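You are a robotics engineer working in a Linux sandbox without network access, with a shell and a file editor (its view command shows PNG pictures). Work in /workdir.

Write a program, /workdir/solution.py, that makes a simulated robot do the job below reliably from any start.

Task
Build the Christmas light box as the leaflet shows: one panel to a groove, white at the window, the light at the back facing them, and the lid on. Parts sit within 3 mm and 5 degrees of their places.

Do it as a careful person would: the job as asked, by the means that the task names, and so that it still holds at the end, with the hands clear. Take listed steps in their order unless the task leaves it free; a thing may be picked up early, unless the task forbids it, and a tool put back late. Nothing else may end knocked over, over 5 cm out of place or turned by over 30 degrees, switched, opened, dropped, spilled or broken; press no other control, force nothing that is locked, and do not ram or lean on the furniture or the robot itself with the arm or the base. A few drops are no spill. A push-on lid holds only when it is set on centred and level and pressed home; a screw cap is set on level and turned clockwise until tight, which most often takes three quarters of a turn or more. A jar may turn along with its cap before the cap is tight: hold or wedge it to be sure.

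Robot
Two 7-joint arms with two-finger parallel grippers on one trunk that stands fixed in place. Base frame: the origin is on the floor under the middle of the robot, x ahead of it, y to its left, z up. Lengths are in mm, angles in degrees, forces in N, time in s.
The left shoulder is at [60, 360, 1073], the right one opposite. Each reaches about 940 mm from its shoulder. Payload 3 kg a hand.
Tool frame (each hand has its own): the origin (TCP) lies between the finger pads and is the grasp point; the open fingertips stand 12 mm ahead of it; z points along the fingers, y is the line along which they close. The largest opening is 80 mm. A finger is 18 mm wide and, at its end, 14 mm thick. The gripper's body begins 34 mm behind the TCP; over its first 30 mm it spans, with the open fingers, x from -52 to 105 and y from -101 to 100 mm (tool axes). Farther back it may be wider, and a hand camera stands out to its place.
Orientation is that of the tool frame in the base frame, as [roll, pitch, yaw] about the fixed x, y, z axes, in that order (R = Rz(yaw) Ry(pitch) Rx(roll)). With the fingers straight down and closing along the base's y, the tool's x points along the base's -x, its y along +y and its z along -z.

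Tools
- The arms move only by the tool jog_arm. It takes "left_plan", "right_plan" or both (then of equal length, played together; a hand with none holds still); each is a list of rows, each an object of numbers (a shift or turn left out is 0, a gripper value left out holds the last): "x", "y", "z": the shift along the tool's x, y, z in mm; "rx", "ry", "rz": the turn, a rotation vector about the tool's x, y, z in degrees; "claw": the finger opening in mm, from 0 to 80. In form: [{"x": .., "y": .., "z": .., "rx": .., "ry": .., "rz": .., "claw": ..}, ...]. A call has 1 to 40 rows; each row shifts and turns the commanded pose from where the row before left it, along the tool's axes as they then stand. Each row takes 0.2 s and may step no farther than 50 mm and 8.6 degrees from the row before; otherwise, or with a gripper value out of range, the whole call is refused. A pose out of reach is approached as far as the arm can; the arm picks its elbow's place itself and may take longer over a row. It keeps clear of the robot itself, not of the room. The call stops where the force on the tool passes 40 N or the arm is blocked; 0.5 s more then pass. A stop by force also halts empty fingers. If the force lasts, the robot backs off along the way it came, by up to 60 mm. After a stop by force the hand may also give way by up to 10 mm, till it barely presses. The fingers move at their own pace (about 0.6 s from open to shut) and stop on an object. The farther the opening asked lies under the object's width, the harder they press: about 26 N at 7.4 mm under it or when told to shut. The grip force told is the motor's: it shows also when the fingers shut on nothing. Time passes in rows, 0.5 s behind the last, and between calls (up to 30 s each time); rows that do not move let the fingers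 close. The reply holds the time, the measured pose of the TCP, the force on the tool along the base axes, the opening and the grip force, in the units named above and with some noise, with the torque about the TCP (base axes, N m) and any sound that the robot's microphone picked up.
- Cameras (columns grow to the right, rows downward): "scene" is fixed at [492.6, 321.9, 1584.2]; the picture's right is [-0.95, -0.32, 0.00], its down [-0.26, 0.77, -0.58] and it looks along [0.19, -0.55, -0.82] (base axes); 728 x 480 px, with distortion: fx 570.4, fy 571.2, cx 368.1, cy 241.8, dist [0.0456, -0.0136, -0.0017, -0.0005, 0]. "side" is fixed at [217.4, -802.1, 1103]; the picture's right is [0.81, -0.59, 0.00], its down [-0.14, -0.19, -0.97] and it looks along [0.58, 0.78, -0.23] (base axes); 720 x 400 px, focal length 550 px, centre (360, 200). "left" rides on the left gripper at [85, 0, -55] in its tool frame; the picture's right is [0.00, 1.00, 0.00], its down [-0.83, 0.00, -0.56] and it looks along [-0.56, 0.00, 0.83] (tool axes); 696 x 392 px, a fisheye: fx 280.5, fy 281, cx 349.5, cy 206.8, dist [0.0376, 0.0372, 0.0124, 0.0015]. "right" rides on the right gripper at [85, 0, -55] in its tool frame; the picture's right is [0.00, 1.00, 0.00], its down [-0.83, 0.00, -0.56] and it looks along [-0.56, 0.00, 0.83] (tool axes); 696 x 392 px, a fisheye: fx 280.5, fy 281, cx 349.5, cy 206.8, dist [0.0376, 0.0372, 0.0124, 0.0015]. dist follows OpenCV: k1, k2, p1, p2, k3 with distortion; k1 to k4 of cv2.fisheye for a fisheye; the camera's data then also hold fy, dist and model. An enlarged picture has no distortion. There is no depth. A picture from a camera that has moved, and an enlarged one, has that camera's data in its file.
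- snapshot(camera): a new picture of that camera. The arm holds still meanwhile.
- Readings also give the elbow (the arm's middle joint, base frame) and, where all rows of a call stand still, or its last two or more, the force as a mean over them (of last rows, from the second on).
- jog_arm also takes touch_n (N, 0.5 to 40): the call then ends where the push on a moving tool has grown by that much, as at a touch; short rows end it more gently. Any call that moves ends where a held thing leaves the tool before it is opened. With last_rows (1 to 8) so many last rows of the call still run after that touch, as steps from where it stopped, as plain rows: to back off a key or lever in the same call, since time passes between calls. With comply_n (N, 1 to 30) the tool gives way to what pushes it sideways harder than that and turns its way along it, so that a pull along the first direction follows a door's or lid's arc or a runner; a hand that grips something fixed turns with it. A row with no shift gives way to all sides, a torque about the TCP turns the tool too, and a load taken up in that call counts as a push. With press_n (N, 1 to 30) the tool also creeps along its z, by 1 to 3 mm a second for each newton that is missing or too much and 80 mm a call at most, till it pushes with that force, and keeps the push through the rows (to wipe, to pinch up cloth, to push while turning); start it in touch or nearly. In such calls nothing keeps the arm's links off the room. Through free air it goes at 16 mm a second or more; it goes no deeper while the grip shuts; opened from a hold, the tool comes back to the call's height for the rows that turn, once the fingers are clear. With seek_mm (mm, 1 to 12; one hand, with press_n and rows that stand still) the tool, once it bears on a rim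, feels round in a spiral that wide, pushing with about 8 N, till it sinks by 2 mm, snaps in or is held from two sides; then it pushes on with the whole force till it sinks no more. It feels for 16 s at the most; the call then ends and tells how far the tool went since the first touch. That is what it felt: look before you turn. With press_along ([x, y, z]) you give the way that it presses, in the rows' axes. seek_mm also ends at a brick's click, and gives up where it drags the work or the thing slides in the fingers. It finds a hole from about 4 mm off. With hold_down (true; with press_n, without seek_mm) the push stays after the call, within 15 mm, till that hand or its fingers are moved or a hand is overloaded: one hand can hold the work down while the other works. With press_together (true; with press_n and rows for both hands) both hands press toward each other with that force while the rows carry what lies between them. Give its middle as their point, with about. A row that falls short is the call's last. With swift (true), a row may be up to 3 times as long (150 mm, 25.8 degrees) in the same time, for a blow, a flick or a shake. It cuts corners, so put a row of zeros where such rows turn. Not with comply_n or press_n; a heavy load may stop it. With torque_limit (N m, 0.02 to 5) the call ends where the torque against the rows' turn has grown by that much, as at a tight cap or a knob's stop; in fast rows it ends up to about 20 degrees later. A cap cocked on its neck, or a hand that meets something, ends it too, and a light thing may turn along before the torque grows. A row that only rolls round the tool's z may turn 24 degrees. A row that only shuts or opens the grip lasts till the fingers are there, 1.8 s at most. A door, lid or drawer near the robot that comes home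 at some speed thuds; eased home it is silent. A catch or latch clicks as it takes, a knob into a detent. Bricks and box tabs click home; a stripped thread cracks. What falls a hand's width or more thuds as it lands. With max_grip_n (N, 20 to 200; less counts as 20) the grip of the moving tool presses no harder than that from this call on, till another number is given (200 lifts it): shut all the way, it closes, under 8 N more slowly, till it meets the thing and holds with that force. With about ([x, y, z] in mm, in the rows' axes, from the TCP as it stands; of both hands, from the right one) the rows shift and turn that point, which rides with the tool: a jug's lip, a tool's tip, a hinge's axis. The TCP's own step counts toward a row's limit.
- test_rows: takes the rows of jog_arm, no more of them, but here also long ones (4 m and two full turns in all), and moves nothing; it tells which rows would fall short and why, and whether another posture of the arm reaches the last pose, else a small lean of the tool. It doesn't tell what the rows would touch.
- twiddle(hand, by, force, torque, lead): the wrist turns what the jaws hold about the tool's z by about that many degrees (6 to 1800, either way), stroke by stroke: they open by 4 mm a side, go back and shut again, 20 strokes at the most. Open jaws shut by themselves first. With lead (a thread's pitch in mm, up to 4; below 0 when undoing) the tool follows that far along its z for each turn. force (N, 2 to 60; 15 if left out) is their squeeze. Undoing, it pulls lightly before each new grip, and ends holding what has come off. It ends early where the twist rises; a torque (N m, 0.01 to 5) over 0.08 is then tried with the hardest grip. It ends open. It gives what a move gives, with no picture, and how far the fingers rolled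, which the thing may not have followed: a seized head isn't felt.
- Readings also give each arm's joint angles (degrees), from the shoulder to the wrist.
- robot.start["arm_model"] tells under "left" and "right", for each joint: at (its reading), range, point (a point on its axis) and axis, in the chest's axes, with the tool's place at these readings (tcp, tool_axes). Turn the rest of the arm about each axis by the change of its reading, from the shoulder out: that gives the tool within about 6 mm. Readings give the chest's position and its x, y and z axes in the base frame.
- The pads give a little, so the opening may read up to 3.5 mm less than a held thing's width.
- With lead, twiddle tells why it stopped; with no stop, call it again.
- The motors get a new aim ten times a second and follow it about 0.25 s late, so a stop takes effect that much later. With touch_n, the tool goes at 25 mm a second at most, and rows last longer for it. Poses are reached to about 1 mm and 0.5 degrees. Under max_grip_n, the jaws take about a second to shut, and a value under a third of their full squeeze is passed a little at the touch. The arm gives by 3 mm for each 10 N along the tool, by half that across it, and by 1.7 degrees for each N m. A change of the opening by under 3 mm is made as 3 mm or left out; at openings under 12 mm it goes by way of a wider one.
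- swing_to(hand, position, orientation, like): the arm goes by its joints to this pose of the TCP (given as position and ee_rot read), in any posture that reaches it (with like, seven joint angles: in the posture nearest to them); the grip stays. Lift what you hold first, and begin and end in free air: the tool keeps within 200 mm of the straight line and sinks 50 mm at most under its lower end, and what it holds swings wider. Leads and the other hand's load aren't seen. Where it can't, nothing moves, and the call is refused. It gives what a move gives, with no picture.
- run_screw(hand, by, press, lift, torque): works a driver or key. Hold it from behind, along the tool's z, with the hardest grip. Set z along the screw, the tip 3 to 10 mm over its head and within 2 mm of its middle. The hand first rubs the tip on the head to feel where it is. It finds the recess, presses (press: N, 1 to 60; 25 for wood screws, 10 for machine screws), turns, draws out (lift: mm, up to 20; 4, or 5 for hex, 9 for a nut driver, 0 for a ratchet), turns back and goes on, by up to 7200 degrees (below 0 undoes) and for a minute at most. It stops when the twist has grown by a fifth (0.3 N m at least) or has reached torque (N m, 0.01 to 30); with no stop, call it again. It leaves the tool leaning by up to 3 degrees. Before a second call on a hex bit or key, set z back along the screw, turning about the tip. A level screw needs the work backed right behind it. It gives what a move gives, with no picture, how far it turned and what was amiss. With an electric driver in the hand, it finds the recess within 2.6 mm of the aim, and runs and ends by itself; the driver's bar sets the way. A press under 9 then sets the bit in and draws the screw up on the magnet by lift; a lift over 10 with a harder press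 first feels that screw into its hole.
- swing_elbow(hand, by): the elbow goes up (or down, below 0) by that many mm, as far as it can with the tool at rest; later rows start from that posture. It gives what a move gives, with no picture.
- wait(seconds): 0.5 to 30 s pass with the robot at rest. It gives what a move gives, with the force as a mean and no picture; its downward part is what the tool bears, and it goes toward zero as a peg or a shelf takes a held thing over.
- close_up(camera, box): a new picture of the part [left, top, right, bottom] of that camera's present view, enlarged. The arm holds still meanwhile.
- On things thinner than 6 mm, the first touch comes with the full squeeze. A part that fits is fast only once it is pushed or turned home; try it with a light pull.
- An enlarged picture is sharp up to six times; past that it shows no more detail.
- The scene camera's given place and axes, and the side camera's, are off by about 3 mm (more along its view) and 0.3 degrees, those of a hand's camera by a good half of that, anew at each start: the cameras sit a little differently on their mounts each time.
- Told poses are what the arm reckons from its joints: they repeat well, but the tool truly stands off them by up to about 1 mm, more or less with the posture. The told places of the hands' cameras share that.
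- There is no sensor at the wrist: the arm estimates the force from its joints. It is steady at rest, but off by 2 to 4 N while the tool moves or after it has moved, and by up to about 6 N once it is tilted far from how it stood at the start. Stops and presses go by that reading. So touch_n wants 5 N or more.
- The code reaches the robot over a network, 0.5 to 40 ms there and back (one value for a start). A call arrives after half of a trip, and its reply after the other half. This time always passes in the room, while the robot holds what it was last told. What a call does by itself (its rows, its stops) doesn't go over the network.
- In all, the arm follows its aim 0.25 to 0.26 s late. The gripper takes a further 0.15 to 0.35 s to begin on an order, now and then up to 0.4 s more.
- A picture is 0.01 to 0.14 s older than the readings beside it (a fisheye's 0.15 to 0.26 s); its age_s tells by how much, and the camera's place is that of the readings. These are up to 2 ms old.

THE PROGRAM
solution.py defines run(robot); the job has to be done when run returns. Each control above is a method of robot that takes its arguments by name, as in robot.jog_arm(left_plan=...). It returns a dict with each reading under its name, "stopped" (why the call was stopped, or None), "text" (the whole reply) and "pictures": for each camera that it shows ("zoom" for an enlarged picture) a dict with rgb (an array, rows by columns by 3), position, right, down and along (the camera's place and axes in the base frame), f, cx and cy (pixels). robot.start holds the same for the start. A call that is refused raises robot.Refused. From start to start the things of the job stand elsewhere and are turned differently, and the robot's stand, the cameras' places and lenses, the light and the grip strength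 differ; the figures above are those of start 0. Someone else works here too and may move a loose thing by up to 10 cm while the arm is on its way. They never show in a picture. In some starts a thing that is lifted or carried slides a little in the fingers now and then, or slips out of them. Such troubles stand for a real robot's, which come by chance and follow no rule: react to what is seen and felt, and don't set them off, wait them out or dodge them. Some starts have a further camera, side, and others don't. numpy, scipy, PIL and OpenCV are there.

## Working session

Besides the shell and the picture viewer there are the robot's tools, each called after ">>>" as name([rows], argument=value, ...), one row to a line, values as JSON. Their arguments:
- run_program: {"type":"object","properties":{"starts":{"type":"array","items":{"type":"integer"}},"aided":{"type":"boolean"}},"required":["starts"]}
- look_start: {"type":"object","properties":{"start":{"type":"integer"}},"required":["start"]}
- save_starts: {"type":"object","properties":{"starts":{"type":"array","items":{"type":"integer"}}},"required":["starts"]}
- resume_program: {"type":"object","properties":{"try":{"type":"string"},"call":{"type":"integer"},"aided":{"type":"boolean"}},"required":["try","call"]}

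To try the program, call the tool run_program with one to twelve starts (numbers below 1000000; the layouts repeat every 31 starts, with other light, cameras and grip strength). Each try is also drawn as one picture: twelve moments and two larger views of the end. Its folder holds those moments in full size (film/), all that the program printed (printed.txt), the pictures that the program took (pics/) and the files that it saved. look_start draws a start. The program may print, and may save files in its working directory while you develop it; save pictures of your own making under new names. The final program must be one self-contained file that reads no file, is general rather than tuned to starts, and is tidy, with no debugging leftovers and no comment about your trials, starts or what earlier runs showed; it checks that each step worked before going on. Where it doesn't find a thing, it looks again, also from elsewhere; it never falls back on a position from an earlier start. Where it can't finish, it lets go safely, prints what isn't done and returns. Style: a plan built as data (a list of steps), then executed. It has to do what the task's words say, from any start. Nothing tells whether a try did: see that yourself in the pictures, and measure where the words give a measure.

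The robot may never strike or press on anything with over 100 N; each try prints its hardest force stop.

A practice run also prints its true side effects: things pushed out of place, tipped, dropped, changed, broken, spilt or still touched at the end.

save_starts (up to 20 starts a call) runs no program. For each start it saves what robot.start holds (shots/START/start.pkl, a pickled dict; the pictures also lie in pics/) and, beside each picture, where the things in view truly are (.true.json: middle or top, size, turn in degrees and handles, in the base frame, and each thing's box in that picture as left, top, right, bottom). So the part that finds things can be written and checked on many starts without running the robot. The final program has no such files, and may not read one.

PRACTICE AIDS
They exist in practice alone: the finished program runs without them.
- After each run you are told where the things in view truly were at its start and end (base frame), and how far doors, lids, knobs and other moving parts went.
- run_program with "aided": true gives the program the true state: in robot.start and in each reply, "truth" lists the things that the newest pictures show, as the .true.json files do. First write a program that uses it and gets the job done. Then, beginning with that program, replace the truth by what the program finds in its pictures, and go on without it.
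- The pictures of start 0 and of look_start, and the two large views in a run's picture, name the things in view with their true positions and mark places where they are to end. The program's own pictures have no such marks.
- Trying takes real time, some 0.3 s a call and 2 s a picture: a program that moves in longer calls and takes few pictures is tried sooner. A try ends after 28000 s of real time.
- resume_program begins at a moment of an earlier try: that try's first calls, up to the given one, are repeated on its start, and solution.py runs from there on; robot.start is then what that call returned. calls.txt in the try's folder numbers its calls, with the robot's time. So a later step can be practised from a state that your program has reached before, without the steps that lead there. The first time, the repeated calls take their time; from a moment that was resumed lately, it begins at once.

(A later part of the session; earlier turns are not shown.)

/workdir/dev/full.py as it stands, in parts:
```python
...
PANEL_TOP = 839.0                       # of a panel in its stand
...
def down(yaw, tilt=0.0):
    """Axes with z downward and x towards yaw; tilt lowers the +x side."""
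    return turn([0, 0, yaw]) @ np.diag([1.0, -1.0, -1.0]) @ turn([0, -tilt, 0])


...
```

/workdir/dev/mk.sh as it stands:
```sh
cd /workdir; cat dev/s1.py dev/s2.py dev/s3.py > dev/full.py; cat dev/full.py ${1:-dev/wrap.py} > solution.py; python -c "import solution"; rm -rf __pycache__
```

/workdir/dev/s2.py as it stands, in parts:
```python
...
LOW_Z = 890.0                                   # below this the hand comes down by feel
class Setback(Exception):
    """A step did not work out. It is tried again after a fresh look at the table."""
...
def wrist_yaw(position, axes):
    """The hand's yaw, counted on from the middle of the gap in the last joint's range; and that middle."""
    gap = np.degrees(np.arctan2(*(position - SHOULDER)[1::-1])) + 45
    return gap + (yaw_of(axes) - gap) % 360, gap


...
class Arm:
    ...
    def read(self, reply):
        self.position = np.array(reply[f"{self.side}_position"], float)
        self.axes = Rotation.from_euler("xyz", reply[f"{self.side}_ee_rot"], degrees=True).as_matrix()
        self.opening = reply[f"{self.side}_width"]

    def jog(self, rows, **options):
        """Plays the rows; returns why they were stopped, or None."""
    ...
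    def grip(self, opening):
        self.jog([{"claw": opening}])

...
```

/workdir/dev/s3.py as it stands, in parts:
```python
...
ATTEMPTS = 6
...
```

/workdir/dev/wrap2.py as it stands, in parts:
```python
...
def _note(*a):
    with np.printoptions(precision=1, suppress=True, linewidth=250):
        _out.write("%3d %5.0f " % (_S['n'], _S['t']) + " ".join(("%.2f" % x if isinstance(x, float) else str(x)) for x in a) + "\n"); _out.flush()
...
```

```bash
cd /workdir; cat dev/s3.py
```

```text
# ---------------------------------------------------------------------------- the job

PARKED = (430.0, 540.0, 1100.0)         # the left hand, out of the way
WITHDRAWN = (500.0, -370.0, 1080.0)     # the right hand, when all is done
OUTLOOKS = [((640, -380, 1080), -18), ((640, -170, 1080), -18), ((620, 30, 1080), -18),      # place and tilt
            ((720, 20, 1060), 0), ((750, -170, 1060), 0), ((750, -380, 1060), 0)]
OTHER_OUTLOOKS = [(0, 0, 0), (-30, 45, 20), (20, -45, 0), (-60, 0, 40)]                     # shifts of them
SEARCH_OUTLOOKS = [((-110, 0), 180, -22), ((-40, -130), 180, 0), ((40, 0), 180, 20),         # round a lost part:
                   ((-40, 130), 180, 0), ((0, 0), 270, 0)]                                  # shift, yaw and tilt
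SEARCH_Z = 1005.0

# A panel's way into its groove, as inset, height and roll: the near corner goes in and slides up to
# the wall; the far corner follows; the panel comes level.
INSET = 2.2
ENTRY = [[(INSET, -3, ROLL), (0, -6.5, ROLL)], [(0, -15, ROLL)], [(-0.6, -17, 0), (0.5, -24, 0)]]


class Thing:
    """Something on the table, as it was last seen."""

    def __init__(self, name, shape):
        self.name, self.shape = name, shape
        self.pose, self.z = None, shape.top
        self.home = None                # where it stood before the robot slid it

    @property
    def footprint(self):
        return self.pose, self.shape.size

    def found_at(self, pose):
        """Takes a pose whose yaw is known but for a half turn."""
        yaw = -90 if self.pose is None else self.pose[2]
        self.pose, self.z = np.append(pose[:2], yaw + wrap(pose[2] - yaw, 180)), self.shape.top


class Job:
    def __init__(self, robot):
        self.arm, self.left = Arm(robot, "right"), Arm(robot, "left")
        self.case, self.lid = Thing("case", CASE), Thing("lid", LID)
        self.stands = [Thing("right stand", STAND), Thing("left stand", STAND)]
        self.table = self.front = None  # the table's colour and its front edge
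        self.slots = {}                 # the stand and the grip for each panel that is not in the case yet
        self.held = None                # the panel or lid in the hand
        self.gripped = None             # how it was taken
        self.hold = None                # and how it was last seen to be held
        self.doubted = None             # a hold that seemed to change on the panel's way in
        self.astray = None              # the top and axes, as last known, of the part that is being moved
        self.aside = 0.0                # how far to the side the hand's camera shows what is midway between the pads
        self.surveys = 0

    # -- finding things

    def park_left_hand(self):
        if self.left.position[1] < PARKED[1] - 90:
            self.left.rise(PARKED[2])
            self.left.move((np.array(PARKED), down(180)))

    def survey(self):
        """Looks over the whole table, each time from somewhat different places."""
        shift = np.array(OTHER_OUTLOOKS[self.surveys % len(OTHER_OUTLOOKS)], float)
        self.surveys += 1
        views = []
        for place, tilt in OUTLOOKS:
            self.arm.travel(place + shift, down(180, tilt), 1040, claw=None if self.held else 80)
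            views.append(self.arm.look())
        self.table = table_colour(views, *WORK_AREA)
        self.front = table_front(views, self.table)
        wanted = [(STAND, self.stands)]
        if self.slots or not self.astray:       # a stray lid may lie anyhow, and on the case
            wanted += [(RIM, [self.case]), (LID, [self.lid])]
        for shape, things in wanted:
            poses = sorted(find(views, shape, self.table, len(things)), key=lambda pose: pose[1])
            if len(poses) == len(things):
                for thing, pose in zip(things, poses):
                    thing.found_at(pose)
            elif things[0].pose is None:        # a fallen panel may hide a thing; the close look before each use tells
                raise Setback(f"the {' or '.join(thing.name for thing in things)} is not to be seen")
        return views

    def find_parts(self):
        views = self.survey()
        places = list(product(self.stands, SLOTS))
        merits = np.array([slot_contents(views, stand.pose, slot, self.table) for stand, slot in places]).T
        if merits.max(1).min() < 0.04:
            raise Setback("a panel is not to be seen")
        brightness = np.array([edge_brightness(views, stand.pose, slot) for stand, slot in places])
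        merits[-1] *= np.median(brightness) / brightness        # of the two pale ones, the light has dark edges
        for panel, place in zip(PANELS, linear_sum_assignment(merits, maximize=True)[1]):
            self.slots[panel] = places[place][0], panel_grip(panel, places[place][1])

    def sight(self, thing, half=10, view=None):
        """Brings the thing's pose up to date from a close view."""
        view = view or self.arm.look()
        x, z = along_lines(rectangle(PANEL_WIDTH, PANEL_TOP - STAND.top), 15)[0].T
        for stand, grip in self.slots.values():
            if stand is thing:
                view.cover(on(stand.pose, x, grip.y, z + (PANEL_TOP + STAND.top) / 2))
        sighting = track(view, thing.shape, thing.pose, self.table, half)
        if sighting.share < (0.6 if np.linalg.norm((sighting.pose - thing.pose)[:2]) < 6 else 0.75):
            raise Setback(f"the {thing.name} is not where it was")
        thing.pose, thing.z = sighting.pose, sighting.z

    def inspect_case(self):
        """Measures the case from above and sees on which side its window is."""
        self.arm.travel(*within_reach(on(self.case.pose, 0, 0, 960), down(180)), CARRY_Z)
        view = self.arm.look()
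        rim = face_front(view, track(view, RIM, self.case.pose, self.table, 14, 6))
        if rim is None:
            raise Setback("the case's grooves are not to be seen")
        self.case.pose = rim.pose
        self.sight(self.case, view=view)

    # -- taking hold and sliding

    def take_hold(self, thing, grip):
        """Looks at the thing from above the grip, comes down on it gently and shuts the fingers."""
        self.arm.travel(*hand_on(thing.pose, grip._replace(z=LOW_Z)), CLEAR_Z, claw=grip.width + 32)
        self.sight(thing)
        self.arm.approach(hand_on(thing.pose, grip, 30), hand_on(thing.pose, grip))
        self.close_on(grip.width)

    def close_on(self, width):
        self.arm.grip(0)
        if not self.grips(width):
            raise Setback(f"the fingers closed to {self.arm.opening} mm, not on the {width} mm expected")

    def grips(self, width):
        return max(0.6, width - 3.5) < self.arm.opening < width + 2

    def place_in_hand(self):
        """The top and the axes of what the hand holds."""
        return self.arm.position + self.arm.axes @ self.hold.top, self.arm.axes @ self.hold.axes

    def release(self, opening):
        if self.held:
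            self.held, self.astray = None, self.place_in_hand()
        self.arm.grip(opening)

    def slide(self, thing, grip, goal):
        self.take_hold(thing, grip)
        if thing.home is None:
            thing.home = thing.pose
        self.arm.move(*(hand_on(pose, grip) for pose in np.linspace(thing.pose, goal, 5)), step=7, swing=2)
        thing.pose = goal
        self.arm.grip(grip.width + 22)
        self.arm.rise(LOW_Z)
        self.sight(thing, 16)

    def room_at_knob(self, x, y, yaw):
        """How far the hand's body keeps off what is tall while the hand, turned so, holds the knob here."""
        body = (x + 26.5 * np.cos(np.radians(yaw)), y + 26.5 * np.sin(np.radians(yaw)), yaw), (157, 202)
        panels = [part(stand.pose, 0, grip.y, PANEL_WIDTH, grip.width) for stand, grip in self.slots.values()]
        return np.min([clearance(body, footprint) for footprint in (self.case.footprint, *panels)], 0)

    def knob_grip(self):
        """The grip on the lid's knob that faces most nearly ahead and leaves the hand room."""
        yaws = np.arange(105, 286, 15)
        merits = np.minimum(self.room_at_knob(*self.lid.pose[:2], yaws), 10) - np.abs(yaws - 180) / 30
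        return Grip(0, 0, KNOB_GRIP_Z, yaws[merits.argmax()] - self.lid.pose[2], 0, KNOB_WIDTH)

    def slide_until(self, thing, grips, turns, suits):
        """Slides the thing the shortest way to a pose that suits; if need be, the lid makes way first."""
        others = [other for other in (self.case, *self.stands) if other is not thing]
        knob, lid_ways = self.knob_grip(), ways_to_slide(self.lid, [thing, *others], (0, -10, 10), self.front)
        room = self.room_at_knob(*(lid_ways + (0, 0, knob.yaw)).T)
        lid_places = lid_ways[(room >= np.minimum(4, room[0])).all(0), -1]      # the first is where it lies now
        for way in ways_to_slide(thing, others, turns, self.front):
            usable = suits(way[-1]) and [g for g in grips if all(reaches(*hand_on(pose, g), 8) for pose in way)]
            if not usable:
                continue
            gaps = clearance((way[2:].T[..., None], thing.shape.size), (lid_places.T, LID.size)).min(0)
            if gaps[0] < 3:
                if gaps.max() < 10:
                    continue
                self.slide(self.lid, knob, lid_places[np.argmax(gaps >= 10)])
            self.slide(thing, max(usable, key=lambda grip: spare_reach(*hand_on(thing.pose, grip))), way[-1])
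            return
        raise Setback(f"there is no room to slide the {thing.name}")

    def bring_case_in_reach(self):
        """Slides the case by a free wall to where the arm can serve its grooves."""
        self.inspect_case()
        panels = [panel for panel in PANELS if panel in self.slots]
        if case_in_reach(self.case.pose, panels, 8):
            return
        walls = [grip for grip in CASE_GRIPS if panels == PANELS or (grip.y > 0 and PANELS[-1] in panels)]
        self.slide_until(self.case, walls, range(-60, 61, 5), lambda pose: case_in_reach(pose, panels, 14))
        if not case_in_reach(self.case.pose, panels, 6):
            raise Setback("the case is still out of reach")

    def bring_stand_in_reach(self, stand):
        """Draws the stand nearer by one of its panels, more or less lengthwise."""
        grips = [grip for owner, grip in self.slots.values() if owner is stand]
        if panels_in_reach(stand.pose, grips, 7):
            return

        def suits(pose):
            return abs((pose - stand.pose) @ on((0, 0, pose[2]), 1, 0, 0)) <= 20 and panels_in_reach(pose, grips, 16)

        self.slide_until(stand, [grip._replace(z=836, tilt=0) for grip in grips], [0], suits)
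        if not panels_in_reach(stand.pose, grips, 5):
            raise Setback(f"the {stand.name} is still out of reach")

    def push_stand_back(self, stand):
        """Pushes an emptied stand that was drawn nearer back to its place, with both fingertips on its front."""
        loaded = any(owner is stand for owner, _ in self.slots.values())
        if loaded or stand.home is None or stand.home[0] - stand.pose[0] < 20:
            return
        grip = Grip(0, -STAND.size[1] / 2 - 9, 758, -90, 0, 0)
        self.arm.travel(*hand_on(stand.pose, grip._replace(y=-60), 160), CLEAR_Z, claw=80)
        self.sight(stand)
        before = grip._replace(y=grip.y - 12)
        self.arm.travel(*hand_on(stand.pose, before), CLEAR_Z)
        push = hand_on(stand.pose, grip), hand_on(stand.home, grip), hand_on(stand.home, before)
        self.arm.move(*push, step=7, swing=2)
        stand.pose = stand.home
        self.arm.move(hand_on(stand.pose, before, 130), hand_on(stand.pose, grip._replace(y=-60), 160))
        self.sight(stand, 25)

    # -- the panels

    def put_panel_in(self, panel):
        if self.held not in (None, panel):
            self.set_down()
        seated = self.recover(panel) if self.astray and not self.held else False
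        if not seated:
            if not self.held:
                self.take_panel(panel)
            self.line_up(panel)
            self.lower(panel)
            if not self.in_groove(panel):
                raise Setback("the panel is not to be seen in its groove")
        del self.slots[panel]
        self.astray = self.doubted = None

    def take_panel(self, panel):
        stand, grip = self.slots[panel]
        if not case_in_reach(self.case.pose, [panel], 2):
            self.bring_case_in_reach()
        if not panels_in_reach(stand.pose, [grip], 2):
            self.bring_stand_in_reach(stand)
        self.astray = self.astray or self.place_in_stand(panel)
        self.take_hold(stand, grip._replace(y=grip.y + self.aside))
        top, axes = self.arm.holding(*self.place_in_stand(panel))
        self.held = panel
        self.gripped = self.hold = Hold(top * (1, 0, 1), turn(turn_between(np.eye(3), axes) * (0, 1, 0)))
        self.arm.rise(CARRY_Z, step=25)

    def place_in_stand(self, panel):
        stand, grip = self.slots[panel]
        return on(stand.pose, 0, grip.y, PANEL_TOP), down(stand.pose[2])

    def over_groove(self, panel, inset, height, roll):
        return over_groove(self.case.pose, self.case.z, panel.groove, self.hold, inset, height, roll)

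    def line_up(self, panel):
        """Hovers over the groove until two looks in a row agree on the way in."""
        self.arm.travel(*self.over_groove(panel, INSET, 18, ROLL), CARRY_Z, step=30)
        last = None
        for look in range(6):
            view, end_views = self.arm.look(STRIP_BOX), [self.arm.look(box) for box in END_BOXES]
            hold, share = fit_held_panel(view, end_views, panel, self.gripped, self.hold)
            if share < 0.68 - 0.02 * look:      # from another place it shows against another background
                self.arm.move(self.over_groove(panel, -2 - 2 * look, 22 + 2 * look, ROLL), step=10, swing=3)
                last = None
                continue
            self.hold, self.aside = hold, hold.top[1]
            self.sight(self.case, view=view)
            position, axes = self.over_groove(panel, INSET, 8, ROLL)
            foot = position + axes @ (60, 0, 70)
            if last and np.linalg.norm(foot - last[0]) < 2 and np.linalg.norm(turn_between(last[1], axes)) < 1.5:
                return
            last = foot, axes
            self.arm.move((position, axes), step=10, swing=3)
        raise Setback("the looks at the panel over its groove do not agree")

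    def lower(self, panel):
        """Feels the panel into its groove and lets it go. Its far end is watched, unless that has just misled."""
        misled = self.doubted and np.linalg.norm(far_corner(self.doubted) - far_corner(self.hold)) < 2
        for stage in ENTRY:
            if self.arm.feel(*(self.over_groove(panel, *mark) for mark in stage)):
                raise Setback("the panel caught on the case")
            if not misled and far_end_shift(self.arm.look(END_BOXES[0]), panel, self.hold) > 3.5:
                self.doubted = self.hold
                raise Setback("the panel seems to have turned in the fingers")
        position, axes = self.over_groove(panel, *ENTRY[-1][-1])
        if self.arm.feel((np.append(position[:2], RELEASE_Z), axes), step=10, force=12):
            raise Setback("the panel stuck in its groove")
        self.release(panel.thickness + 14)

    def in_groove(self, panel):
        outlook = over_groove(self.case.pose, RIM_Z, panel.groove, panel_hold(), 0, 14, 0)
        self.arm.travel(*within_reach(*outlook, 2), CLEAR_Z, claw=40)
        view = self.arm.look()
        self.sight(self.case, view=view)
        return groove_filling(view, self.case, panel, self.table) >= 0.5

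    # -- a panel that has slipped out of the hand

    def look_round(self, place):
        views = []
        for shift, yaw, tilt in SEARCH_OUTLOOKS:
            self.arm.travel(*within_reach(np.append(place[:2] + shift, SEARCH_Z), down(yaw, tilt)), SEARCH_Z, claw=80)
            views.append(self.arm.look())
        return views

    def recover(self, panel):
        """Looks round where the panel was last and takes it if it is loose; tells whether it is in its groove."""
        near, upright = self.astray
        views = self.look_round(near)
        if np.linalg.norm(np.subtract(panel.colour, RED)) < 0.3:
            for view, z in product(views, (TABLE_Z, LID.top)):
                view.cover(on(self.lid.pose, *along_lines(LID.lines, 20)[0].T, z))
        middle, axes, clarity = locate_panel(views, panel, self.table, near, upright)
        top, foot = middle + np.outer((-0.5, 0.5), axes[:, 2]) * PANEL_HEIGHT
        slot, prop = self.place_in_stand(panel), self.leaned_on(panel, top, foot)
        if prop:
            self.push_upright(panel, prop)
            return False
        if clarity > 0.25 and np.linalg.norm(top - slot[0]) > 12:
            plan = plan_retrieval(RETRIEVAL_HOLDS, panel.thickness, [(top, axes), slot], self.blocks(panel))
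            if plan:
                self.retrieve(panel, top, axes, *plan)
            sticks_out = top[2] > RIM_Z + 12 and np.linalg.norm((top - self.case.pose)[:2]) < 100
            if self.held or sticks_out:
                return False
        return self.in_groove(panel)

    def leaned_on(self, panel, top, foot):
        """The neighbour against which the panel leans, its foot still at its own slot; or None."""
        stand, grip = self.slots[panel]
        if np.linalg.norm(foot - on(stand.pose, 0, grip.y, STAND.top)) > 20:
            return None
        return next((other for other in self.slots
                     if other != panel and np.linalg.norm(top + (0, 0, 20) - self.place_in_stand(other)[0]) < 22), None)

    def push_upright(self, panel, prop):
        """Takes the neighbour by its very top and pushes the leaning panel up with it, until that sinks into its slot.

        The neighbour rises faster than the edge that leans on it, so that friction helps.
        """
        stand, grip = self.slots[prop]
        self.take_hold(stand, grip._replace(y=grip.y + self.aside, z=PANEL_TOP + 3, tilt=0))
        self.held, self.hold = prop, self.arm.holding(*self.place_in_stand(prop))
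        way = self.place_in_stand(panel)[0] - self.place_in_stand(prop)[0]
        way *= 1 - (7 + (panel.thickness + prop.thickness) / 2) / np.linalg.norm(way)
        arc = (0, 17), (0.3, 42), (0.65, 56), (1, 60)
        self.arm.feel(*((self.arm.position + share * way + (0, 0, rise), self.arm.axes) for share, rise in arc))
        self.set_down(LOW_Z)

    def retrieve(self, panel, top, axes, hold, opening):
        """Takes the loose panel; unless it has the usual hold, it stands the panel in its slot."""
        position, hand = hand_holding(hold, top, axes)
        before = within_reach(position - 35 * hand[:, 2], hand, 1)
        self.arm.travel(*before, SEARCH_Z, claw=opening)
        if not self.arm.feel((position, hand), force=5):
            self.arm.grip(0)
        if self.grips(panel.thickness):
            self.held, self.gripped, self.hold = panel, hold, hold
        else:
            self.arm.move(before, step=10, claw=opening)
        self.arm.rise(SEARCH_Z - 15, step=10)
        if self.held and hold is not RETRIEVAL_HOLDS[0]:
            self.set_down()

    def blocks(self, loose):
        """Everything on the table but this panel or the lid, each as a footprint and the height of its top."""
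        grooves = [other.groove for other in PANELS if other not in self.slots]
        lid = [(self.lid.footprint, LID.top), (part(self.lid.pose, 0, 0, KNOB_WIDTH, KNOB_WIDTH), KNOB_TOP)]
        return [(part((*WORK_AREA[0], 0), 0, 0, 2000, 2000), TABLE_Z),
                *([] if loose is self.lid else lid),
                *((stand.footprint, STAND.top) for stand in self.stands),
                *((part(self.case.pose, x, 0, 10, CASE.size[1]), RIM_Z) for x in (-61.5, 61.5)),
                *((part(self.case.pose, 0, y, CASE.size[0], 4), RIM_Z) for y in (-54, 54, *grooves)),
                *((part(stand.pose, 0, grip.y, PANEL_WIDTH, grip.width), PANEL_TOP)
                  for other, (stand, grip) in self.slots.items() if other != loose)]

    # -- the lid

    def put_lid_on(self):
        if not (self.astray and self.recover_lid()):
            self.bring_lid()
        self.arm.jog([{"z": 1.2}] * 4 + [{"z": -1.2}] * 5)      # presses it home and eases off
        self.release(KNOB_WIDTH + 8)
        self.arm.rise(930, claw=KNOB_WIDTH + 32)
        if not self.sits(*self.sight_lid(*self.astray)):
            raise Setback("the lid does not sit on the case")

    def bring_lid(self):
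        """Takes the lid from the table and lowers it over the rim."""
        if not case_in_reach(self.case.pose, [], 2):
            self.bring_case_in_reach()
        grip = self.knob_grip()
        yaw = 200 + wrap(self.case.pose[2] + grip.yaw - 200, 180)       # of the hand when it holds the lid on the case
        self.arm.travel(*within_reach(on(self.case.pose, 0, 0, 925), down(yaw)), CLEAR_Z, claw=KNOB_WIDTH + 32)
        self.sight(self.case)
        self.arm.approach((on(self.case.pose, 0, 0, 872), self.arm.axes))
        self.sight(self.case, 4)     # from where the lid will be seen, so that the camera's errors cancel
        flat = down(self.case.pose[2] + 180 * round((yaw - grip.yaw - self.case.pose[2]) / 180))

        def over_case(height):
            return hand_holding(self.hold, on(self.case.pose, 0, 0, self.case.z + LID_ON_Z - RIM_Z + height), flat)

        self.take_hold(self.lid, grip)
        self.held, self.hold = self.lid, self.arm.holding(on(self.lid.pose, 0, 0, self.lid.z), down(self.lid.pose[2]))
        self.arm.rise(LOW_Z, step=20)
        self.hold = self.arm.holding(*self.sight_lid(*self.place_in_hand()))
        self.arm.travel(*over_case(22), LOW_Z, step=30)
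        self.hold = self.arm.holding(*self.sight_lid(*self.place_in_hand()))
        self.arm.move(over_case(16), step=4, swing=2)
        if not self.arm.feel(over_case(-13), step=1.5) or self.arm.position[2] > over_case(3)[0][2]:
            raise Setback("the lid did not come down over the rim")

    def sight_lid(self, top, axes):
        """Measures the top and the axes of the lid, which are about these."""
        top, axes, share = fit_lid(self.arm.look(), top, axes, self.table)
        if share < 0.6:
            raise Setback("the lid is not to be seen where it should be")
        return top, axes

    def sits(self, top, axes):
        return abs(top[2] - self.case.z - LID_ON_Z + RIM_Z) < 3.5 and tilt_of(axes) < 2.5

    def recover_lid(self):
        """Looks for the lid that has left the hand, and tells whether it sits on the case.

        If it does, the hand takes its knob there. If not, it ends flat on the table.
        """
        near, level = self.astray
        views = self.look_round(near)
        top, axes, clarity = locate_panel(views, LID_AS_PANEL, self.table, near, level @ turn([90, 0, 0]))
        axes = axes @ turn([-90, 0, 0])
        if clarity < 0.25:
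            raise Setback("the lid is not to be seen")
        holds = sorted(KNOB_HOLDS, key=lambda hold: (axes @ hold.axes.T)[0, 0])
        for yaw in self.lid.pose[2] + np.array([0, 180]):
            places = [(top, axes), (on(self.lid.pose, 0, 0, LID.top), down(yaw))]
            plan = plan_retrieval(holds, KNOB_WIDTH, places, self.blocks(self.lid))
            if plan:
                break
        else:
            raise Setback("the hand has no room at the lid's knob")
        hold, opening = plan
        self.arm.travel(*within_reach(*hand_holding(hold, top - 80 * axes[:, 2], axes), 2), SEARCH_Z, claw=opening)
        top, axes = self.sight_lid(top, axes)
        if top[2] < LID.top + 8 and tilt_of(axes) < 2.5:
            self.lid.found_at((*top[:2], yaw_of(axes)))
            self.astray = None
            return False
        before = hand_holding(hold, top - 25 * axes[:, 2], axes)
        self.arm.approach(before, hand_holding(hold, top, axes))
        self.close_on(KNOB_WIDTH)
        self.held, self.hold, self.lid.pose[2] = self.lid, self.arm.holding(top, axes), yaw
        if self.sits(top, axes):
            return True
        self.arm.move(before, step=10)
        self.set_down()
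        return False

    # -- after a setback, and at the end

    def set_down(self, height=CARRY_Z):
        """Returns what the hand holds to where it came from; with a panel it feels for the slot."""
        if self.held is self.lid:
            top, axes, opening = on(self.lid.pose, 0, 0, LID.top), down(self.lid.pose[2]), KNOB_WIDTH + 8
        else:
            (top, axes), opening = self.place_in_stand(self.held), self.held.thickness + 32
        position, hand = hand_holding(self.hold, top, axes)
        self.arm.travel(position + (0, 0, 25), hand, height, step=30)

        def sink(across):
            lifted = np.append(self.arm.position[:2], position[2] + 25)
            self.arm.move((lifted, hand), (position + axes @ (0, across, -25), hand), step=10)
            self.arm.feel((position + axes @ (0, across, 3), hand), force=6)
            return self.arm.position[2] - position[2]

        short = {}
        for across in (0, 2.5, -2.5, 5, -5):
            short[across] = sink(across)
            if short[across] < 7:
                break
        else:
            sink(min(short, key=short.get))
        self.release(opening)
        if not self.slots:
            self.astray = None      # it was the lid

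    def get_clear(self):
        """Lifts the hand away from whatever it is at; it keeps hold only of a panel or the lid."""
        self.arm.jog([{"z": -3}])
        if not (self.held and self.grips(KNOB_WIDTH if self.held is self.lid else self.held.thickness)):
            self.release(min(80, self.arm.opening + 20))
        self.arm.rise(CARRY_Z, step=10)

    def regroup(self, attempt):
        """Gets clear and looks at the table anew. A panel that keeps failing is set down, to be taken afresh."""
        self.get_clear()
        if self.held is self.lid:
            self.set_down()
        if self.table is not None:
            self.survey()
        if self.held and attempt % 3 == 0:
            self.set_down()

    def let_go(self):
        self.get_clear()
        if self.held:
            self.set_down()

    def withdraw(self):
        self.arm.travel(np.array(WITHDRAWN), down(180), CARRY_Z, claw=80)


# ---------------------------------------------------------------------------- the plan

ATTEMPTS = 6
Step = namedtuple("Step", "name action arguments", defaults=[()])


def carry_out(job, step):
    """Tries the step, with a fresh look after each setback; tells whether it worked."""
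    for attempt in range(ATTEMPTS):
        try:
            if attempt:
                job.regroup(attempt)
            step.action(*step.arguments)
            return True
        except (Setback, ValueError, cv2.error) as setback:     # the latter two: a picture with nothing to go by
            print(f"Setback while trying to {step.name}: {setback}.")
    return False


def run(robot):
    job = Job(robot)
    building = [
        Step("move the left hand aside", job.park_left_hand),
        Step("find the parts", job.find_parts),
        Step("bring the case within reach", job.bring_case_in_reach),
        *(Step(f"bring the {stand.name} within reach", job.bring_stand_in_reach, [stand]) for stand in job.stands),
        *(Step(f"put the {panel.name} panel in", job.put_panel_in, [panel]) for panel in PANELS),
        Step("put the lid on", job.put_lid_on),
    ]
    tidying = [
        Step("let go", job.let_go),
        *(Step(f"push the {stand.name} back", job.push_stand_back, [stand]) for stand in job.stands),
        Step("withdraw the hand", job.withdraw),
    ]
    while building and carry_out(job, building[0]):
        building.pop(0)
    undone = building + [step for step in tidying if not carry_out(job, step)]
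    print("Not done: " + "; ".join(step.name for step in undone) + "." if undone else "The light box is built.")
```

```bash
cd /workdir; cat dev/wrap.py; echo ------; cat dev/tip.py; echo -----; cat dev/inject2.py; echo -----; cat dev/inj.sh; ls; ls -d run*/* tries/* 2>/dev/null | tail -30
```

```text
# ======== development logging only
import json as _json, time as _time
_out = None; _LOG = []; _T = {}; _S = dict(n=0, pic=0, t=0)
def _note(*a):
    with np.printoptions(precision=1, suppress=True, linewidth=250):
        _out.write("%3d %5.0f " % (_S['n'], _S['t']) + " ".join(("%.2f" % x if isinstance(x, float) else str(x)) for x in a) + "\n"); _out.flush()
class _Robot:
    def __init__(s, r): s._r = r; s.start = r.start; s.Refused = r.Refused; s._see(r.start)
    def _see(s, r):
        for t in r.get('truth') or []:
            n = t['name']
            if n == 'slotted stand':
                if t['centre'][1] > 250: continue
                n = 'left stand' if t['centre'][1] > -170 else 'right stand'
            _T[n] = t
        _S['t'] = r.get('time', _S['t'])
    def __getattr__(s, name):
        def call(**k):
            _S['n'] += 1; r = getattr(s._r, name)(**k); s._see(r)
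            if r.get('pictures'): _S['pic'] = _S['n']
            if r.get('stopped'): _note('STOP', r['stopped'][:110], r.get('right_position'), r.get('right_contact_force'), r.get('right_width'))
            extra = [l[:150] for l in r['text'].split('\n') if name == 'jog_arm' and not l.startswith(('left', 'right', 'time', 'chest', 'stopped', 'stops so'))]
            if extra: _note('TEXT', extra)
            return r
        return call
def _true(name):
    name = {'case': 'light box case', 'lid': 'red light', 'light': 'light panel'}.get(name, name)
    return next((t for k, t in _T.items() if k.startswith(name)), None)
def _log(tag, job_arm, **k):
    _LOG.append(dict(tag=tag, call=_S['pic'], truth=list(_T.values()), pos=job_arm.position, axes=job_arm.axes, w=job_arm.opening, **k))
def _err(pose, t, per=360):
    return '' if t is None else np.array([pose[0] - t['centre'][0], pose[1] - t['centre'][1], wrap(pose[2] - t['yaw'], per)])
_run, _track, _fhp, _fhl, _gf, _co, _ps, _look = run, track, fit_held_panel, fit_lid, groove_filling, carry_out, Job.slide, Arm.look
def _look2(self, box=None):
    _S['arm'] = self; v = _look(self, box); _log('look', self); return v
Arm.look = _look2
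def track(views, shape, pose, *a):
    s = _track(views, shape, pose, *a)
    name = 'lid' if shape.colour == RED else 'case' if shape.size == CASE.size else 'left stand' if pose[1] > -170 else 'right stand'
    _note('  track', name, s.pose, 'moved', s.pose - pose, 'err', _err(s.pose, _true(name), 180), 'dz %.1f' % (s.z - shape.top), s.share)
    _log('track', _S['arm'], name=name, pose=pose, got=s.pose, z=s.z, share=s.share); _S['last'] = s; return s
def fit_held_panel(view, ends, panel, gripped, last):
    h, share = _fhp(view, ends, panel, gripped, last); t = _true(panel.name); A = _S['arm']; q = A.axes @ h.axes; c = A.position + A.axes @ h.top + 46 * q[:, 2]
    _note('  held', panel.name[:5], 'slid', (h.top - gripped.top) @ gripped.axes, turn_between(gripped.axes, h.axes), share,
          '' if t is None else 'err %s tilt %.1f/%s' % (np.round((c - t['centre']) @ q, 1), np.degrees(np.arccos(-q[2, 2])), t['tilt']))
    _log('held', A, name=panel.name, gripped=gripped, last=last, got=c, gaxes=q, share=share); return h, share
_fes = far_end_shift
def far_end_shift(view, panel, hold):
    d = _fes(view, panel, hold); t = _true(panel.name); _note('  far', float(d), '' if t is None else 'tilt %s' % t['tilt']); _log('far', _S['arm'], name=panel.name, hold=hold, d=float(d)); return d
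def fit_lid(view, top, axes, table):
    t2, q, share = _fhl(view, top, axes, table); A = _S['arm']; T = _true('lid')
    _note('  heldlid', 'moved', (t2 - top) @ axes, turn_between(axes, q), float(share), 'tilt %.1f' % tilt_of(q), 'top', t2, '' if T is None else 'err %s tilt %s' % (np.round((t2 - 3 * q[:, 2] - T['centre']) @ q, 1), T['tilt']))
    _log('heldlid', A, top=top, q=axes, table=table); return t2, q, share
def groove_filling(view, case, panel, table):
    f = _gf(view, case, panel, table); t = _true(panel.name); c = _true('case')
    _note('  filling', f, '' if t is None else 'true %s tilt %s' % (np.round((np.array(t['centre']) - [*c['centre'][:2], 791]) @ turn([0, 0, c['yaw']]) - [0, panel.groove, 0], 1), t['tilt'])); return f
def _slide(self, thing, grip, goal):
    _note('  plan', thing.name, goal - thing.pose, tuple(map(float, grip)), 'front', self.front); _ps(self, thing, grip, goal)
Job.slide = _slide
_lp, _pr = locate_panel, plan_retrieval
def locate_panel(views, panel, table, near, upright):
    top, q, c = _lp(views, panel, table, near, upright); t = _true(panel.name); m = top
    _note('  LOCATE', panel.name[:5], top, turn_between(down(yaw_of(q)), q), float(c), '' if t is None else 'err %s true %s tilt %s' % (np.round((m - t['centre']) @ q, 1), t['centre'], t['tilt']))
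    _log('locate', _S['arm'], name=panel.name, table=table, near=near, upright=upright, top=top, q=q, c=float(c), lid=_S['job'].lid.pose); return top, q, c
def plan_retrieval(*a):
    p = _pr(*a); _note('  retrieval', None if p is None else (p[0].top, turn_between(np.eye(3), p[0].axes), p[1])); return p
_ji = Job.__init__
def _ji2(self, robot): _S['job'] = self; _ji(self, robot)
Job.__init__ = _ji2
def carry_out(job, step):
    _note(step.name); return _co(job, step)
_init = Setback.__init__
Setback.__init__ = lambda self, *a: (_note('SETBACK', *a), _init(self, *a))[1]
def run(robot):
    global _out
    _out = open('notes.txt', 'w')
    try: _run(_Robot(robot)); _note('END')
    finally: _json.dump(_LOG, open('log.json', 'w'), default=lambda a: a.tolist())
------

def _tip(self, panel, side, rng):
    stand, grip = self.slots[panel]; self.take_hold(stand, grip._replace(y=grip.y + self.aside))
    self.hold = self.arm.holding(*self.place_in_stand(panel)); self.arm.rise(848)
    axes = turn([0, 0, stand.pose[2]]) @ turn([-10 * side, 0, 0]) @ down(0)
    foot = on(stand.pose, rng.uniform(-3, 3), grip.y + side * (rng.uniform(3, 6) + panel.thickness / 2), 763)
    self.arm.move(hand_holding(self.hold, foot - axes[:, 2] * PANEL_HEIGHT, axes), step=5, swing=3)
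    self.arm.grip(40); self.arm.rise(900, step=10)
def _tip_run(robot):
    job = Job(robot); arm = job.arm
    rng = np.random.default_rng(int(abs(robot.start['left_position'][0] * 10 + robot.start['right_position'][1] * 70)))
    job.park_left_hand(); job.find_parts()
    def state(stand, *panels):
        arm.travel(*within_reach(on(stand.pose, 0, 0, 1000), down(180)), 950); arm.look(); S = _true(stand.name)
        return [(np.round((np.array(_true(p.name)['centre']) - [*S['centre'][:2], 793]) @ turn([0, 0, stand.pose[2]]) - (0, job.slots[p][1].y, 0)), _true(p.name)['tilt']) for p in panels]
    for stand in job.stands:
        job.bring_stand_in_reach(stand)
        row = sorted((p for p in PANELS if job.slots[p][0] is stand), key=lambda p: job.slots[p][1].y)
        pairs = [(i, j) for i in range(4) for j in (i - 1, i + 1) if 0 <= j < 4]
        for k in rng.permutation(6):
            i, j = pairs[k]; a, b = row[i], row[j]
            try:
                _tip(job, a, j - i, rng); s0 = state(stand, a, b)
                if 20 < s0[0][1] < 70: job.push_upright(a, b)
            except Setback: job.get_clear(); job.held = None; arm.grip(40)
            s1 = state(stand, a, b); ok = all(abs(s[0][2]) < 2 and s[1] < 10 for s in s1)
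            _note('INJECT', 'OK ' if ok else 'BAD', a.name[:5], 'on', b.name[:5], *s0[0], s0[1][1], '->', *s1[0], *s1[1])
            if not ok: break
_run = _tip_run
-----

# ---- practice: tip panels against a neighbour, let the lid fall on its way
_I = dict(done=set(), rng=None, lid=0); ATTEMPTS = 14
def _rng(robot):
    if _I['rng'] is None: _I['rng'] = np.random.default_rng(int(abs(robot.start['left_position'][0] * 10 + robot.start['right_position'][1] * 70)))
    return _I['rng']
_tp = Job.take_panel
def _tp2(self, panel, height):
    stand, grip = self.slots[panel]; rng = _rng(self.arm.robot)
    sides = [np.sign(g.y - grip.y) for s, g in self.slots.values() if s is stand and abs(abs(g.y - grip.y) - 66) < 5]
    if height < CARRY_Z or panel in _I['done'] or not sides or rng.random() > _TIP: return _tp(self, panel, height)
    _I['done'].add(panel); side = rng.choice(sides); _tp(self, panel, 848)
    axes = turn([0, 0, stand.pose[2]]) @ turn([-10 * side, 0, 0]) @ down(0)
    foot = on(stand.pose, rng.uniform(-3, 3), grip.y + side * rng.uniform(4, 7), 763)
    self.arm.move(hand_holding(self.hold, foot - axes[:, 2] * PANEL_HEIGHT, axes), step=5, swing=3)
    self.arm.grip(40); self.arm.rise(900, step=10); self.arm.grip(0); _note('INJECT tip', panel.name, side)
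    raise Setback('injected')
Job.take_panel = _tp2
_tr = Arm.travel
def _tr2(self, position, axes, height, step=40, claw=None):
    job = _S['job']; rng = _rng(self.robot)
    if job.held is job.lid and height == LOW_Z and _I['lid'] < _LIDS:
        _I['lid'] += 1; f = rng.uniform(0.15, 0.95)
        y0, y1 = wrist_yaw(self.position, self.axes)[0], wrist_yaw(position, axes)[0]
        p = self.position + f * (position - self.position); p[2] = LOW_Z
        _tr(self, p, down(y0 + f * (y1 - y0)), height, step); self.grip(45); self.jog([{'x': 0}] * 3); self.grip(0); _note('INJECT lid', f, self.position)
        raise Setback('injected')
    return _tr(self, position, axes, height, step, claw)
Arm.travel = _tr2
_TIP, _LIDS = 0.8, 4
-----
for d in /workdir/runs/$1*; do echo "== ${d##*/} $(tail -1 $d/printed.txt | cut -c1-90)"; grep -h "INJECT\|LOCATE\|SETBACK\|STOP\|retrieval\|TEXT" $d/notes.txt | grep -v "SETBACK injected\|SETBACK stopped" | sed 's/  */ /g; s/stopped in row.*hand): //' | cut -c1-${2:-150}; done
dev
pics
runs
shots
solution.py
start0
w
runs/028_start311
runs/028_start313
runs/028_start314
runs/028_start316
runs/028_start319
runs/028_start322
runs/028_start325
runs/028_start328
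runs/028_start331
runs/028_start335
runs/028_start338
runs/029_start322
runs/030_start403
runs/030_start405
runs/030_start408
runs/030_start411
runs/030_start414
runs/030_start416
runs/030_start419
runs/030_start422
runs/030_start425
runs/030_start426
runs/030_start429
runs/030_start433
runs/031_start403
runs/031_start422
runs/031_start440
runs/032_start403
runs/032_start422
runs/032_start440
```

```bash
cd /workdir; python - <<'E'
import re
p='dev/s3.py'; s=open(p).read()
s=s.replace("grip._replace(y=grip.y + self.aside, z=PANEL_TOP + 3, tilt=0))","grip._replace(y=grip.y + self.aside, z=PANEL_TOP + 3))")
open(p,'w').write(s)
open('dev/inject2.py','w').write('''
# ---- practice: let the lid fall on its way
_I = dict(done=set(), rng=None, lid=0); ATTEMPTS = 14
def _rng(robot):
    if _I['rng'] is None: _I['rng'] = np.random.default_rng(int(abs(robot.start['left_position'][0] * 10 + robot.start['right_position'][1] * 70)))
    return _I['rng']
_tr = Arm.travel
def _tr2(self, position, axes, height, step=40, claw=None):
    job = _S['job']; rng = _rng(self.robot)
    if job.held is job.lid and height == LOW_Z and _I['lid'] < _LIDS:
        _I['lid'] += 1; f = rng.uniform(0.15, 0.95)
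        y0, y1 = wrist_yaw(self.position, self.axes)[0], wrist_yaw(position, axes)[0]
        p = self.position + f * (position - self.position); p[2] = LOW_Z
        _tr(self, p, down(y0 + f * (y1 - y0)), height, step); self.grip(45); self.jog([{'x': 0}] * 3); self.grip(0); _note('INJECT lid', f, self.position)
        raise Setback('injected')
    return _tr(self, position, axes, height, step, claw)
Arm.travel = _tr2
_LIDS = 4
''')
E
cat dev/wrap.py dev/inject2.py > dev/wrap2.py; sh dev/mk.sh dev/wrap2.py
```

```text
(no output)
```

>>> run_program(starts=[403,405,411,419], aided=true)

```text
start 403: the program ran to its end; ended at 1057 s after 716 calls; force stops 0; side effects: none; picture: runs/033_start403/film.png
truly, at the start (base frame, mm): light box case middle [819.0, -153.0, 789.0], turned -130.0 degrees; white snowman panel middle [617.0, 61.0, 793.0], turned -100.0 degrees; green fir panel middle [714.0, -337.0, 793.0], turned -86.0 degrees; red cottage panel middle [582.0, -347.0, 793.0], turned -86.0 degrees; gold deer panel middle [747.0, 38.0, 793.0], turned -100.0 degrees; teal forest panel middle [682.0, 49.0, 793.0], turned -100.0 degrees; purple mountain panel middle [648.0, -342.0, 793.0], turned -86.0 degrees; blue sky panel middle [812.0, 27.0, 793.0], turned -100.0 degrees; light panel middle [782.0, -333.0, 793.0], turned -86.0 degrees; red light box lid middle [631.0, -170.0, 757.0], turned -85.0 degrees; low wall middle [707.0, 675.0, 774.0], turned -90.0 degrees; slotted stand middle [683.0, -340.0, 750.0], turned -86.0 degrees; battery tea light middle [610.0, 300.0, 760.0], turned -90.0 degrees
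truly, at the end (base frame, mm): light box case middle [814.0, -157.0, 789.0], turned -130.0 degrees; white snowman panel middle [779.0, -129.0, 791.0], turned -130.0 degrees; green fir panel middle [789.0, -136.0, 791.0], turned -129.0 degrees; red cottage panel middle [798.0, -144.0, 791.0], turned -130.0 degrees; gold deer panel middle [807.0, -151.0, 791.0], turned -130.0 degrees; teal forest panel middle [817.0, -159.0, 791.0], turned -130.0 degrees; purple mountain panel middle [826.0, -167.0, 791.0], turned -130.0 degrees; blue sky panel middle [835.0, -174.0, 791.0], turned -130.0 degrees; light panel middle [848.0, -184.0, 791.0], turned -130.0 degrees; red light box lid middle [639.0, -143.0, 757.0], turned -107.0 degrees; slotted stand middle [683.0, -340.0, 750.0], turned -86.0 degrees; low wall middle [707.0, 675.0, 774.0], turned -90.0 degrees; battery tea light middle [610.0, 300.0, 760.0], turned -90.0 degrees
Setback while trying to put the red cottage panel in: stopped in row 4 (right hand): the held thing left the tool; the commanded pose is now the measured one.
Setback while trying to put the teal forest panel in: stopped in row 4 (right hand): the held thing left the tool; the commanded pose is now the measured one.
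Setback while trying to put the lid on: injected.
Setback while trying to put the lid on: injected.
Setback while trying to put the lid on: injected.
Setback while trying to put the lid on: the fingers closed to 0.0 mm, not on the 21.0 mm expected.
Setback while trying to put the lid on: the fingers closed to 0.0 mm, not on the 21.0 mm expected.
Setback while trying to put the lid on: the fingers closed to 0.0 mm, not on the 21.0 mm expected.
Setback while trying to put the lid on: the fingers closed to 0.0 mm, not on the 21.0 mm expected.
Setback while trying to put the lid on: the fingers closed to 0.0 mm, not on the 21.0 mm expected.
Setback while trying to put the lid on: the fingers closed to 0.0 mm, not on the 21.0 mm expected.
Setback while trying to put the lid on: the fingers closed to 0.0 mm, not on the 21.0 mm expected.
Setback while trying to put the lid on: the fingers closed to 0.0 mm, not on the 21.0 mm expected.
Setback while trying to put the lid on: the fingers closed to 0.0 mm, not on the 21.0 mm expected.
Setback while trying to put the lid on: the fingers closed to 0.0 mm, not on the 21.0 mm expected.
Setback while trying to put the lid on: the fingers closed to 0.0 mm, not on the 21.0 mm expected.
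Not done: put the lid on.

start 405: the program ran to its end; ended at 687 s after 475 calls; force stops 0; side effects: none; picture: runs/033_start405/film.png
truly, at the start (base frame, mm): light box case middle [808.0, -201.0, 789.0], turned -148.0 degrees; white snowman panel middle [639.0, 29.0, 793.0], turned -96.0 degrees; green fir panel middle [784.0, -376.0, 793.0], turned -88.0 degrees; red cottage panel middle [653.0, -380.0, 793.0], turned -88.0 degrees; gold deer panel middle [771.0, 16.0, 793.0], turned -96.0 degrees; teal forest panel middle [705.0, 23.0, 793.0], turned -96.0 degrees; purple mountain panel middle [719.0, -378.0, 793.0], turned -88.0 degrees; blue sky panel middle [836.0, 10.0, 793.0], turned -96.0 degrees; light panel middle [853.0, -374.0, 793.0], turned -88.0 degrees; red light box lid middle [634.0, -207.0, 757.0], turned -94.0 degrees; low wall middle [707.0, 625.0, 774.0], turned -90.0 degrees; low wall middle [753.0, 625.0, 774.0], turned -90.0 degrees; wall stand middle [730.0, 625.0, 749.0], turned -90.0 degrees; battery tea light middle [610.0, 250.0, 760.0], turned -90.0 degrees; snowy base middle [755.0, 420.0, 749.0], turned -90.0 degrees
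truly, at the end (base frame, mm): light box case middle [801.0, -200.0, 789.0], turned -147.0 degrees; white snowman panel middle [777.0, -162.0, 791.0], turned -147.0 degrees; green fir panel middle [784.0, -173.0, 791.0], turned -147.0 degrees; red cottage panel middle [790.0, -183.0, 791.0], turned -147.0 degrees; gold deer panel middle [797.0, -193.0, 791.0], turned -147.0 degrees; teal forest panel middle [803.0, -203.0, 791.0], turned -148.0 degrees; purple mountain panel middle [810.0, -213.0, 791.0], turned -147.0 degrees; blue sky panel middle [816.0, -223.0, 791.0], turned -147.0 degrees; light panel middle [825.0, -237.0, 791.0], turned -147.0 degrees; red light box lid middle [801.0, -201.0, 844.0], turned 33.0 degrees; low wall middle [707.0, 625.0, 774.0], turned -90.0 degrees; low wall middle [753.0, 625.0, 774.0], turned -90.0 degrees; wall stand middle [730.0, 625.0, 749.0], turned -90.0 degrees; slotted stand middle [754.0, -377.0, 750.0], turned -88.0 degrees; battery tea light middle [610.0, 250.0, 760.0], turned -90.0 degrees; snowy base middle [755.0, 420.0, 749.0], turned -90.0 degrees
Setback while trying to put the green fir panel in: stopped in row 4 (right hand): the held thing left the tool; the commanded pose is now the measured one.
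Setback while trying to put the lid on: injected.
Setback while trying to put the lid on: injected.
Setback while trying to put the lid on: injected.
Setback while trying to put the lid on: injected.
The light box is built.

start 411: the program ran to its end; ended at 630 s after 437 calls; force stops 0; side effects: none; picture: runs/033_start411/film.png
truly, at the start (base frame, mm): light box case middle [812.0, -147.0, 789.0], turned -78.0 degrees; white snowman panel middle [672.0, 48.0, 793.0], turned -87.0 degrees; green fir panel middle [755.0, -332.0, 793.0], turned -97.0 degrees; red cottage panel middle [624.0, -316.0, 793.0], turned -97.0 degrees; gold deer panel middle [804.0, 56.0, 793.0], turned -87.0 degrees; teal forest panel middle [738.0, 52.0, 793.0], turned -87.0 degrees; purple mountain panel middle [689.0, -324.0, 793.0], turned -97.0 degrees; blue sky panel middle [870.0, 60.0, 793.0], turned -87.0 degrees; light panel middle [823.0, -341.0, 793.0], turned -97.0 degrees; red light box lid middle [633.0, -115.0, 757.0], turned 12.0 degrees; slotted stand middle [773.0, 54.0, 750.0], turned -87.0 degrees; model lamp post middle [675.0, 230.0, 775.0], turned -90.0 degrees; tiny present middle [610.0, 230.0, 754.0], turned -90.0 degrees; gold tree middle [745.0, 230.0, 777.0], turned -90.0 degrees; snowman figure middle [680.0, 305.0, 770.0], turned -90.0 degrees; red roof middle [840.0, 215.0, 774.0], turned -90.0 degrees
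truly, at the end (base frame, mm): light box case middle [786.0, -155.0, 789.0], turned -87.0 degrees; white snowman panel middle [740.0, -157.0, 791.0], turned -87.0 degrees; green fir panel middle [753.0, -157.0, 791.0], turned -87.0 degrees; red cottage panel middle [765.0, -156.0, 791.0], turned -87.0 degrees; gold deer panel middle [777.0, -155.0, 791.0], turned -87.0 degrees; teal forest panel middle [788.0, -155.0, 791.0], turned -87.0 degrees; purple mountain panel middle [800.0, -154.0, 791.0], turned -87.0 degrees; blue sky panel middle [812.0, -154.0, 791.0], turned -87.0 degrees; light panel middle [829.0, -152.0, 791.0], turned -87.0 degrees; red light box lid middle [785.0, -155.0, 844.0], turned 93.0 degrees; slotted stand middle [724.0, -329.0, 750.0], turned -97.0 degrees; low wall middle [707.0, 675.0, 774.0], turned -90.0 degrees
Setback while trying to put the lid on: injected.
Setback while trying to put the lid on: injected.
Setback while trying to put the lid on: injected.
Setback while trying to put the lid on: injected.
The light box is built.

start 419: the program ran to its end; ended at 810 s after 599 calls; force stops 0; side effects: none; picture: runs/033_start419/film.png
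truly, at the start (base frame, mm): light box case middle [840.0, -178.0, 789.0], turned -90.0 degrees; white snowman panel middle [649.0, 32.0, 793.0], turned -87.0 degrees; green fir panel middle [737.0, -371.0, 793.0], turned -97.0 degrees; red cottage panel middle [606.0, -355.0, 793.0], turned -97.0 degrees; gold deer panel middle [781.0, 38.0, 793.0], turned -87.0 degrees; teal forest panel middle [715.0, 35.0, 793.0], turned -87.0 degrees; purple mountain panel middle [672.0, -363.0, 793.0], turned -97.0 degrees; blue sky panel middle [847.0, 41.0, 793.0], turned -87.0 degrees; light panel middle [805.0, -380.0, 793.0], turned -97.0 degrees; red light box lid middle [689.0, -156.0, 757.0], turned -73.0 degrees; slotted stand middle [751.0, 37.0, 750.0], turned -87.0 degrees; model lamp post middle [675.0, 230.0, 775.0], turned -90.0 degrees; gold tree middle [745.0, 230.0, 777.0], turned -90.0 degrees; tiny present middle [610.0, 230.0, 754.0], turned -90.0 degrees; red roof middle [840.0, 215.0, 774.0], turned -90.0 degrees; snowman figure middle [680.0, 305.0, 770.0], turned -90.0 degrees
truly, at the end (base frame, mm): light box case middle [808.0, -183.0, 789.0], turned -104.0 degrees; white snowman panel middle [764.0, -172.0, 791.0], turned -104.0 degrees; green fir panel middle [776.0, -175.0, 791.0], turned -104.0 degrees; red cottage panel middle [788.0, -178.0, 791.0], turned -104.0 degrees; gold deer panel middle [799.0, -180.0, 791.0], turned -104.0 degrees; teal forest panel middle [811.0, -184.0, 791.0], turned -104.0 degrees; purple mountain panel middle [822.0, -186.0, 791.0], turned -104.0 degrees; blue sky panel middle [834.0, -190.0, 791.0], turned -104.0 degrees; light panel middle [851.0, -194.0, 791.0], turned -104.0 degrees; red light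 box lid middle [622.0, -172.0, 757.0], turned 85.0 degrees; slotted stand middle [707.0, -368.0, 750.0], turned -97.0 degrees; low wall middle [707.0, 675.0, 774.0], turned -90.0 degrees
Setback while trying to put the lid on: injected.
Setback while trying to put the lid on: injected.
Setback while trying to put the lid on: the hand has no room at the lid's knob.
Setback while trying to put the lid on: the hand has no room at the lid's knob.
Setback while trying to put the lid on: the hand has no room at the lid's knob.
Setback while trying to put the lid on: the hand has no room at the lid's knob.
Setback while trying to put the lid on: the hand has no room at the lid's knob.
Setback while trying to put the lid on: the hand has no room at the lid's knob.
Setback while trying to put the lid on: the hand has no room at the lid's knob.
Setback while trying to put the lid on: the hand has no room at the lid's knob.
Setback while trying to put the lid on: the hand has no room at the lid's knob.
Setback while trying to put the lid on: the hand has no room at the lid's knob.
Setback while trying to put the lid on: the hand has no room at the lid's knob.
Setback while trying to put the lid on: the hand has no room at the lid's knob.
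Not done: put the lid on.
```

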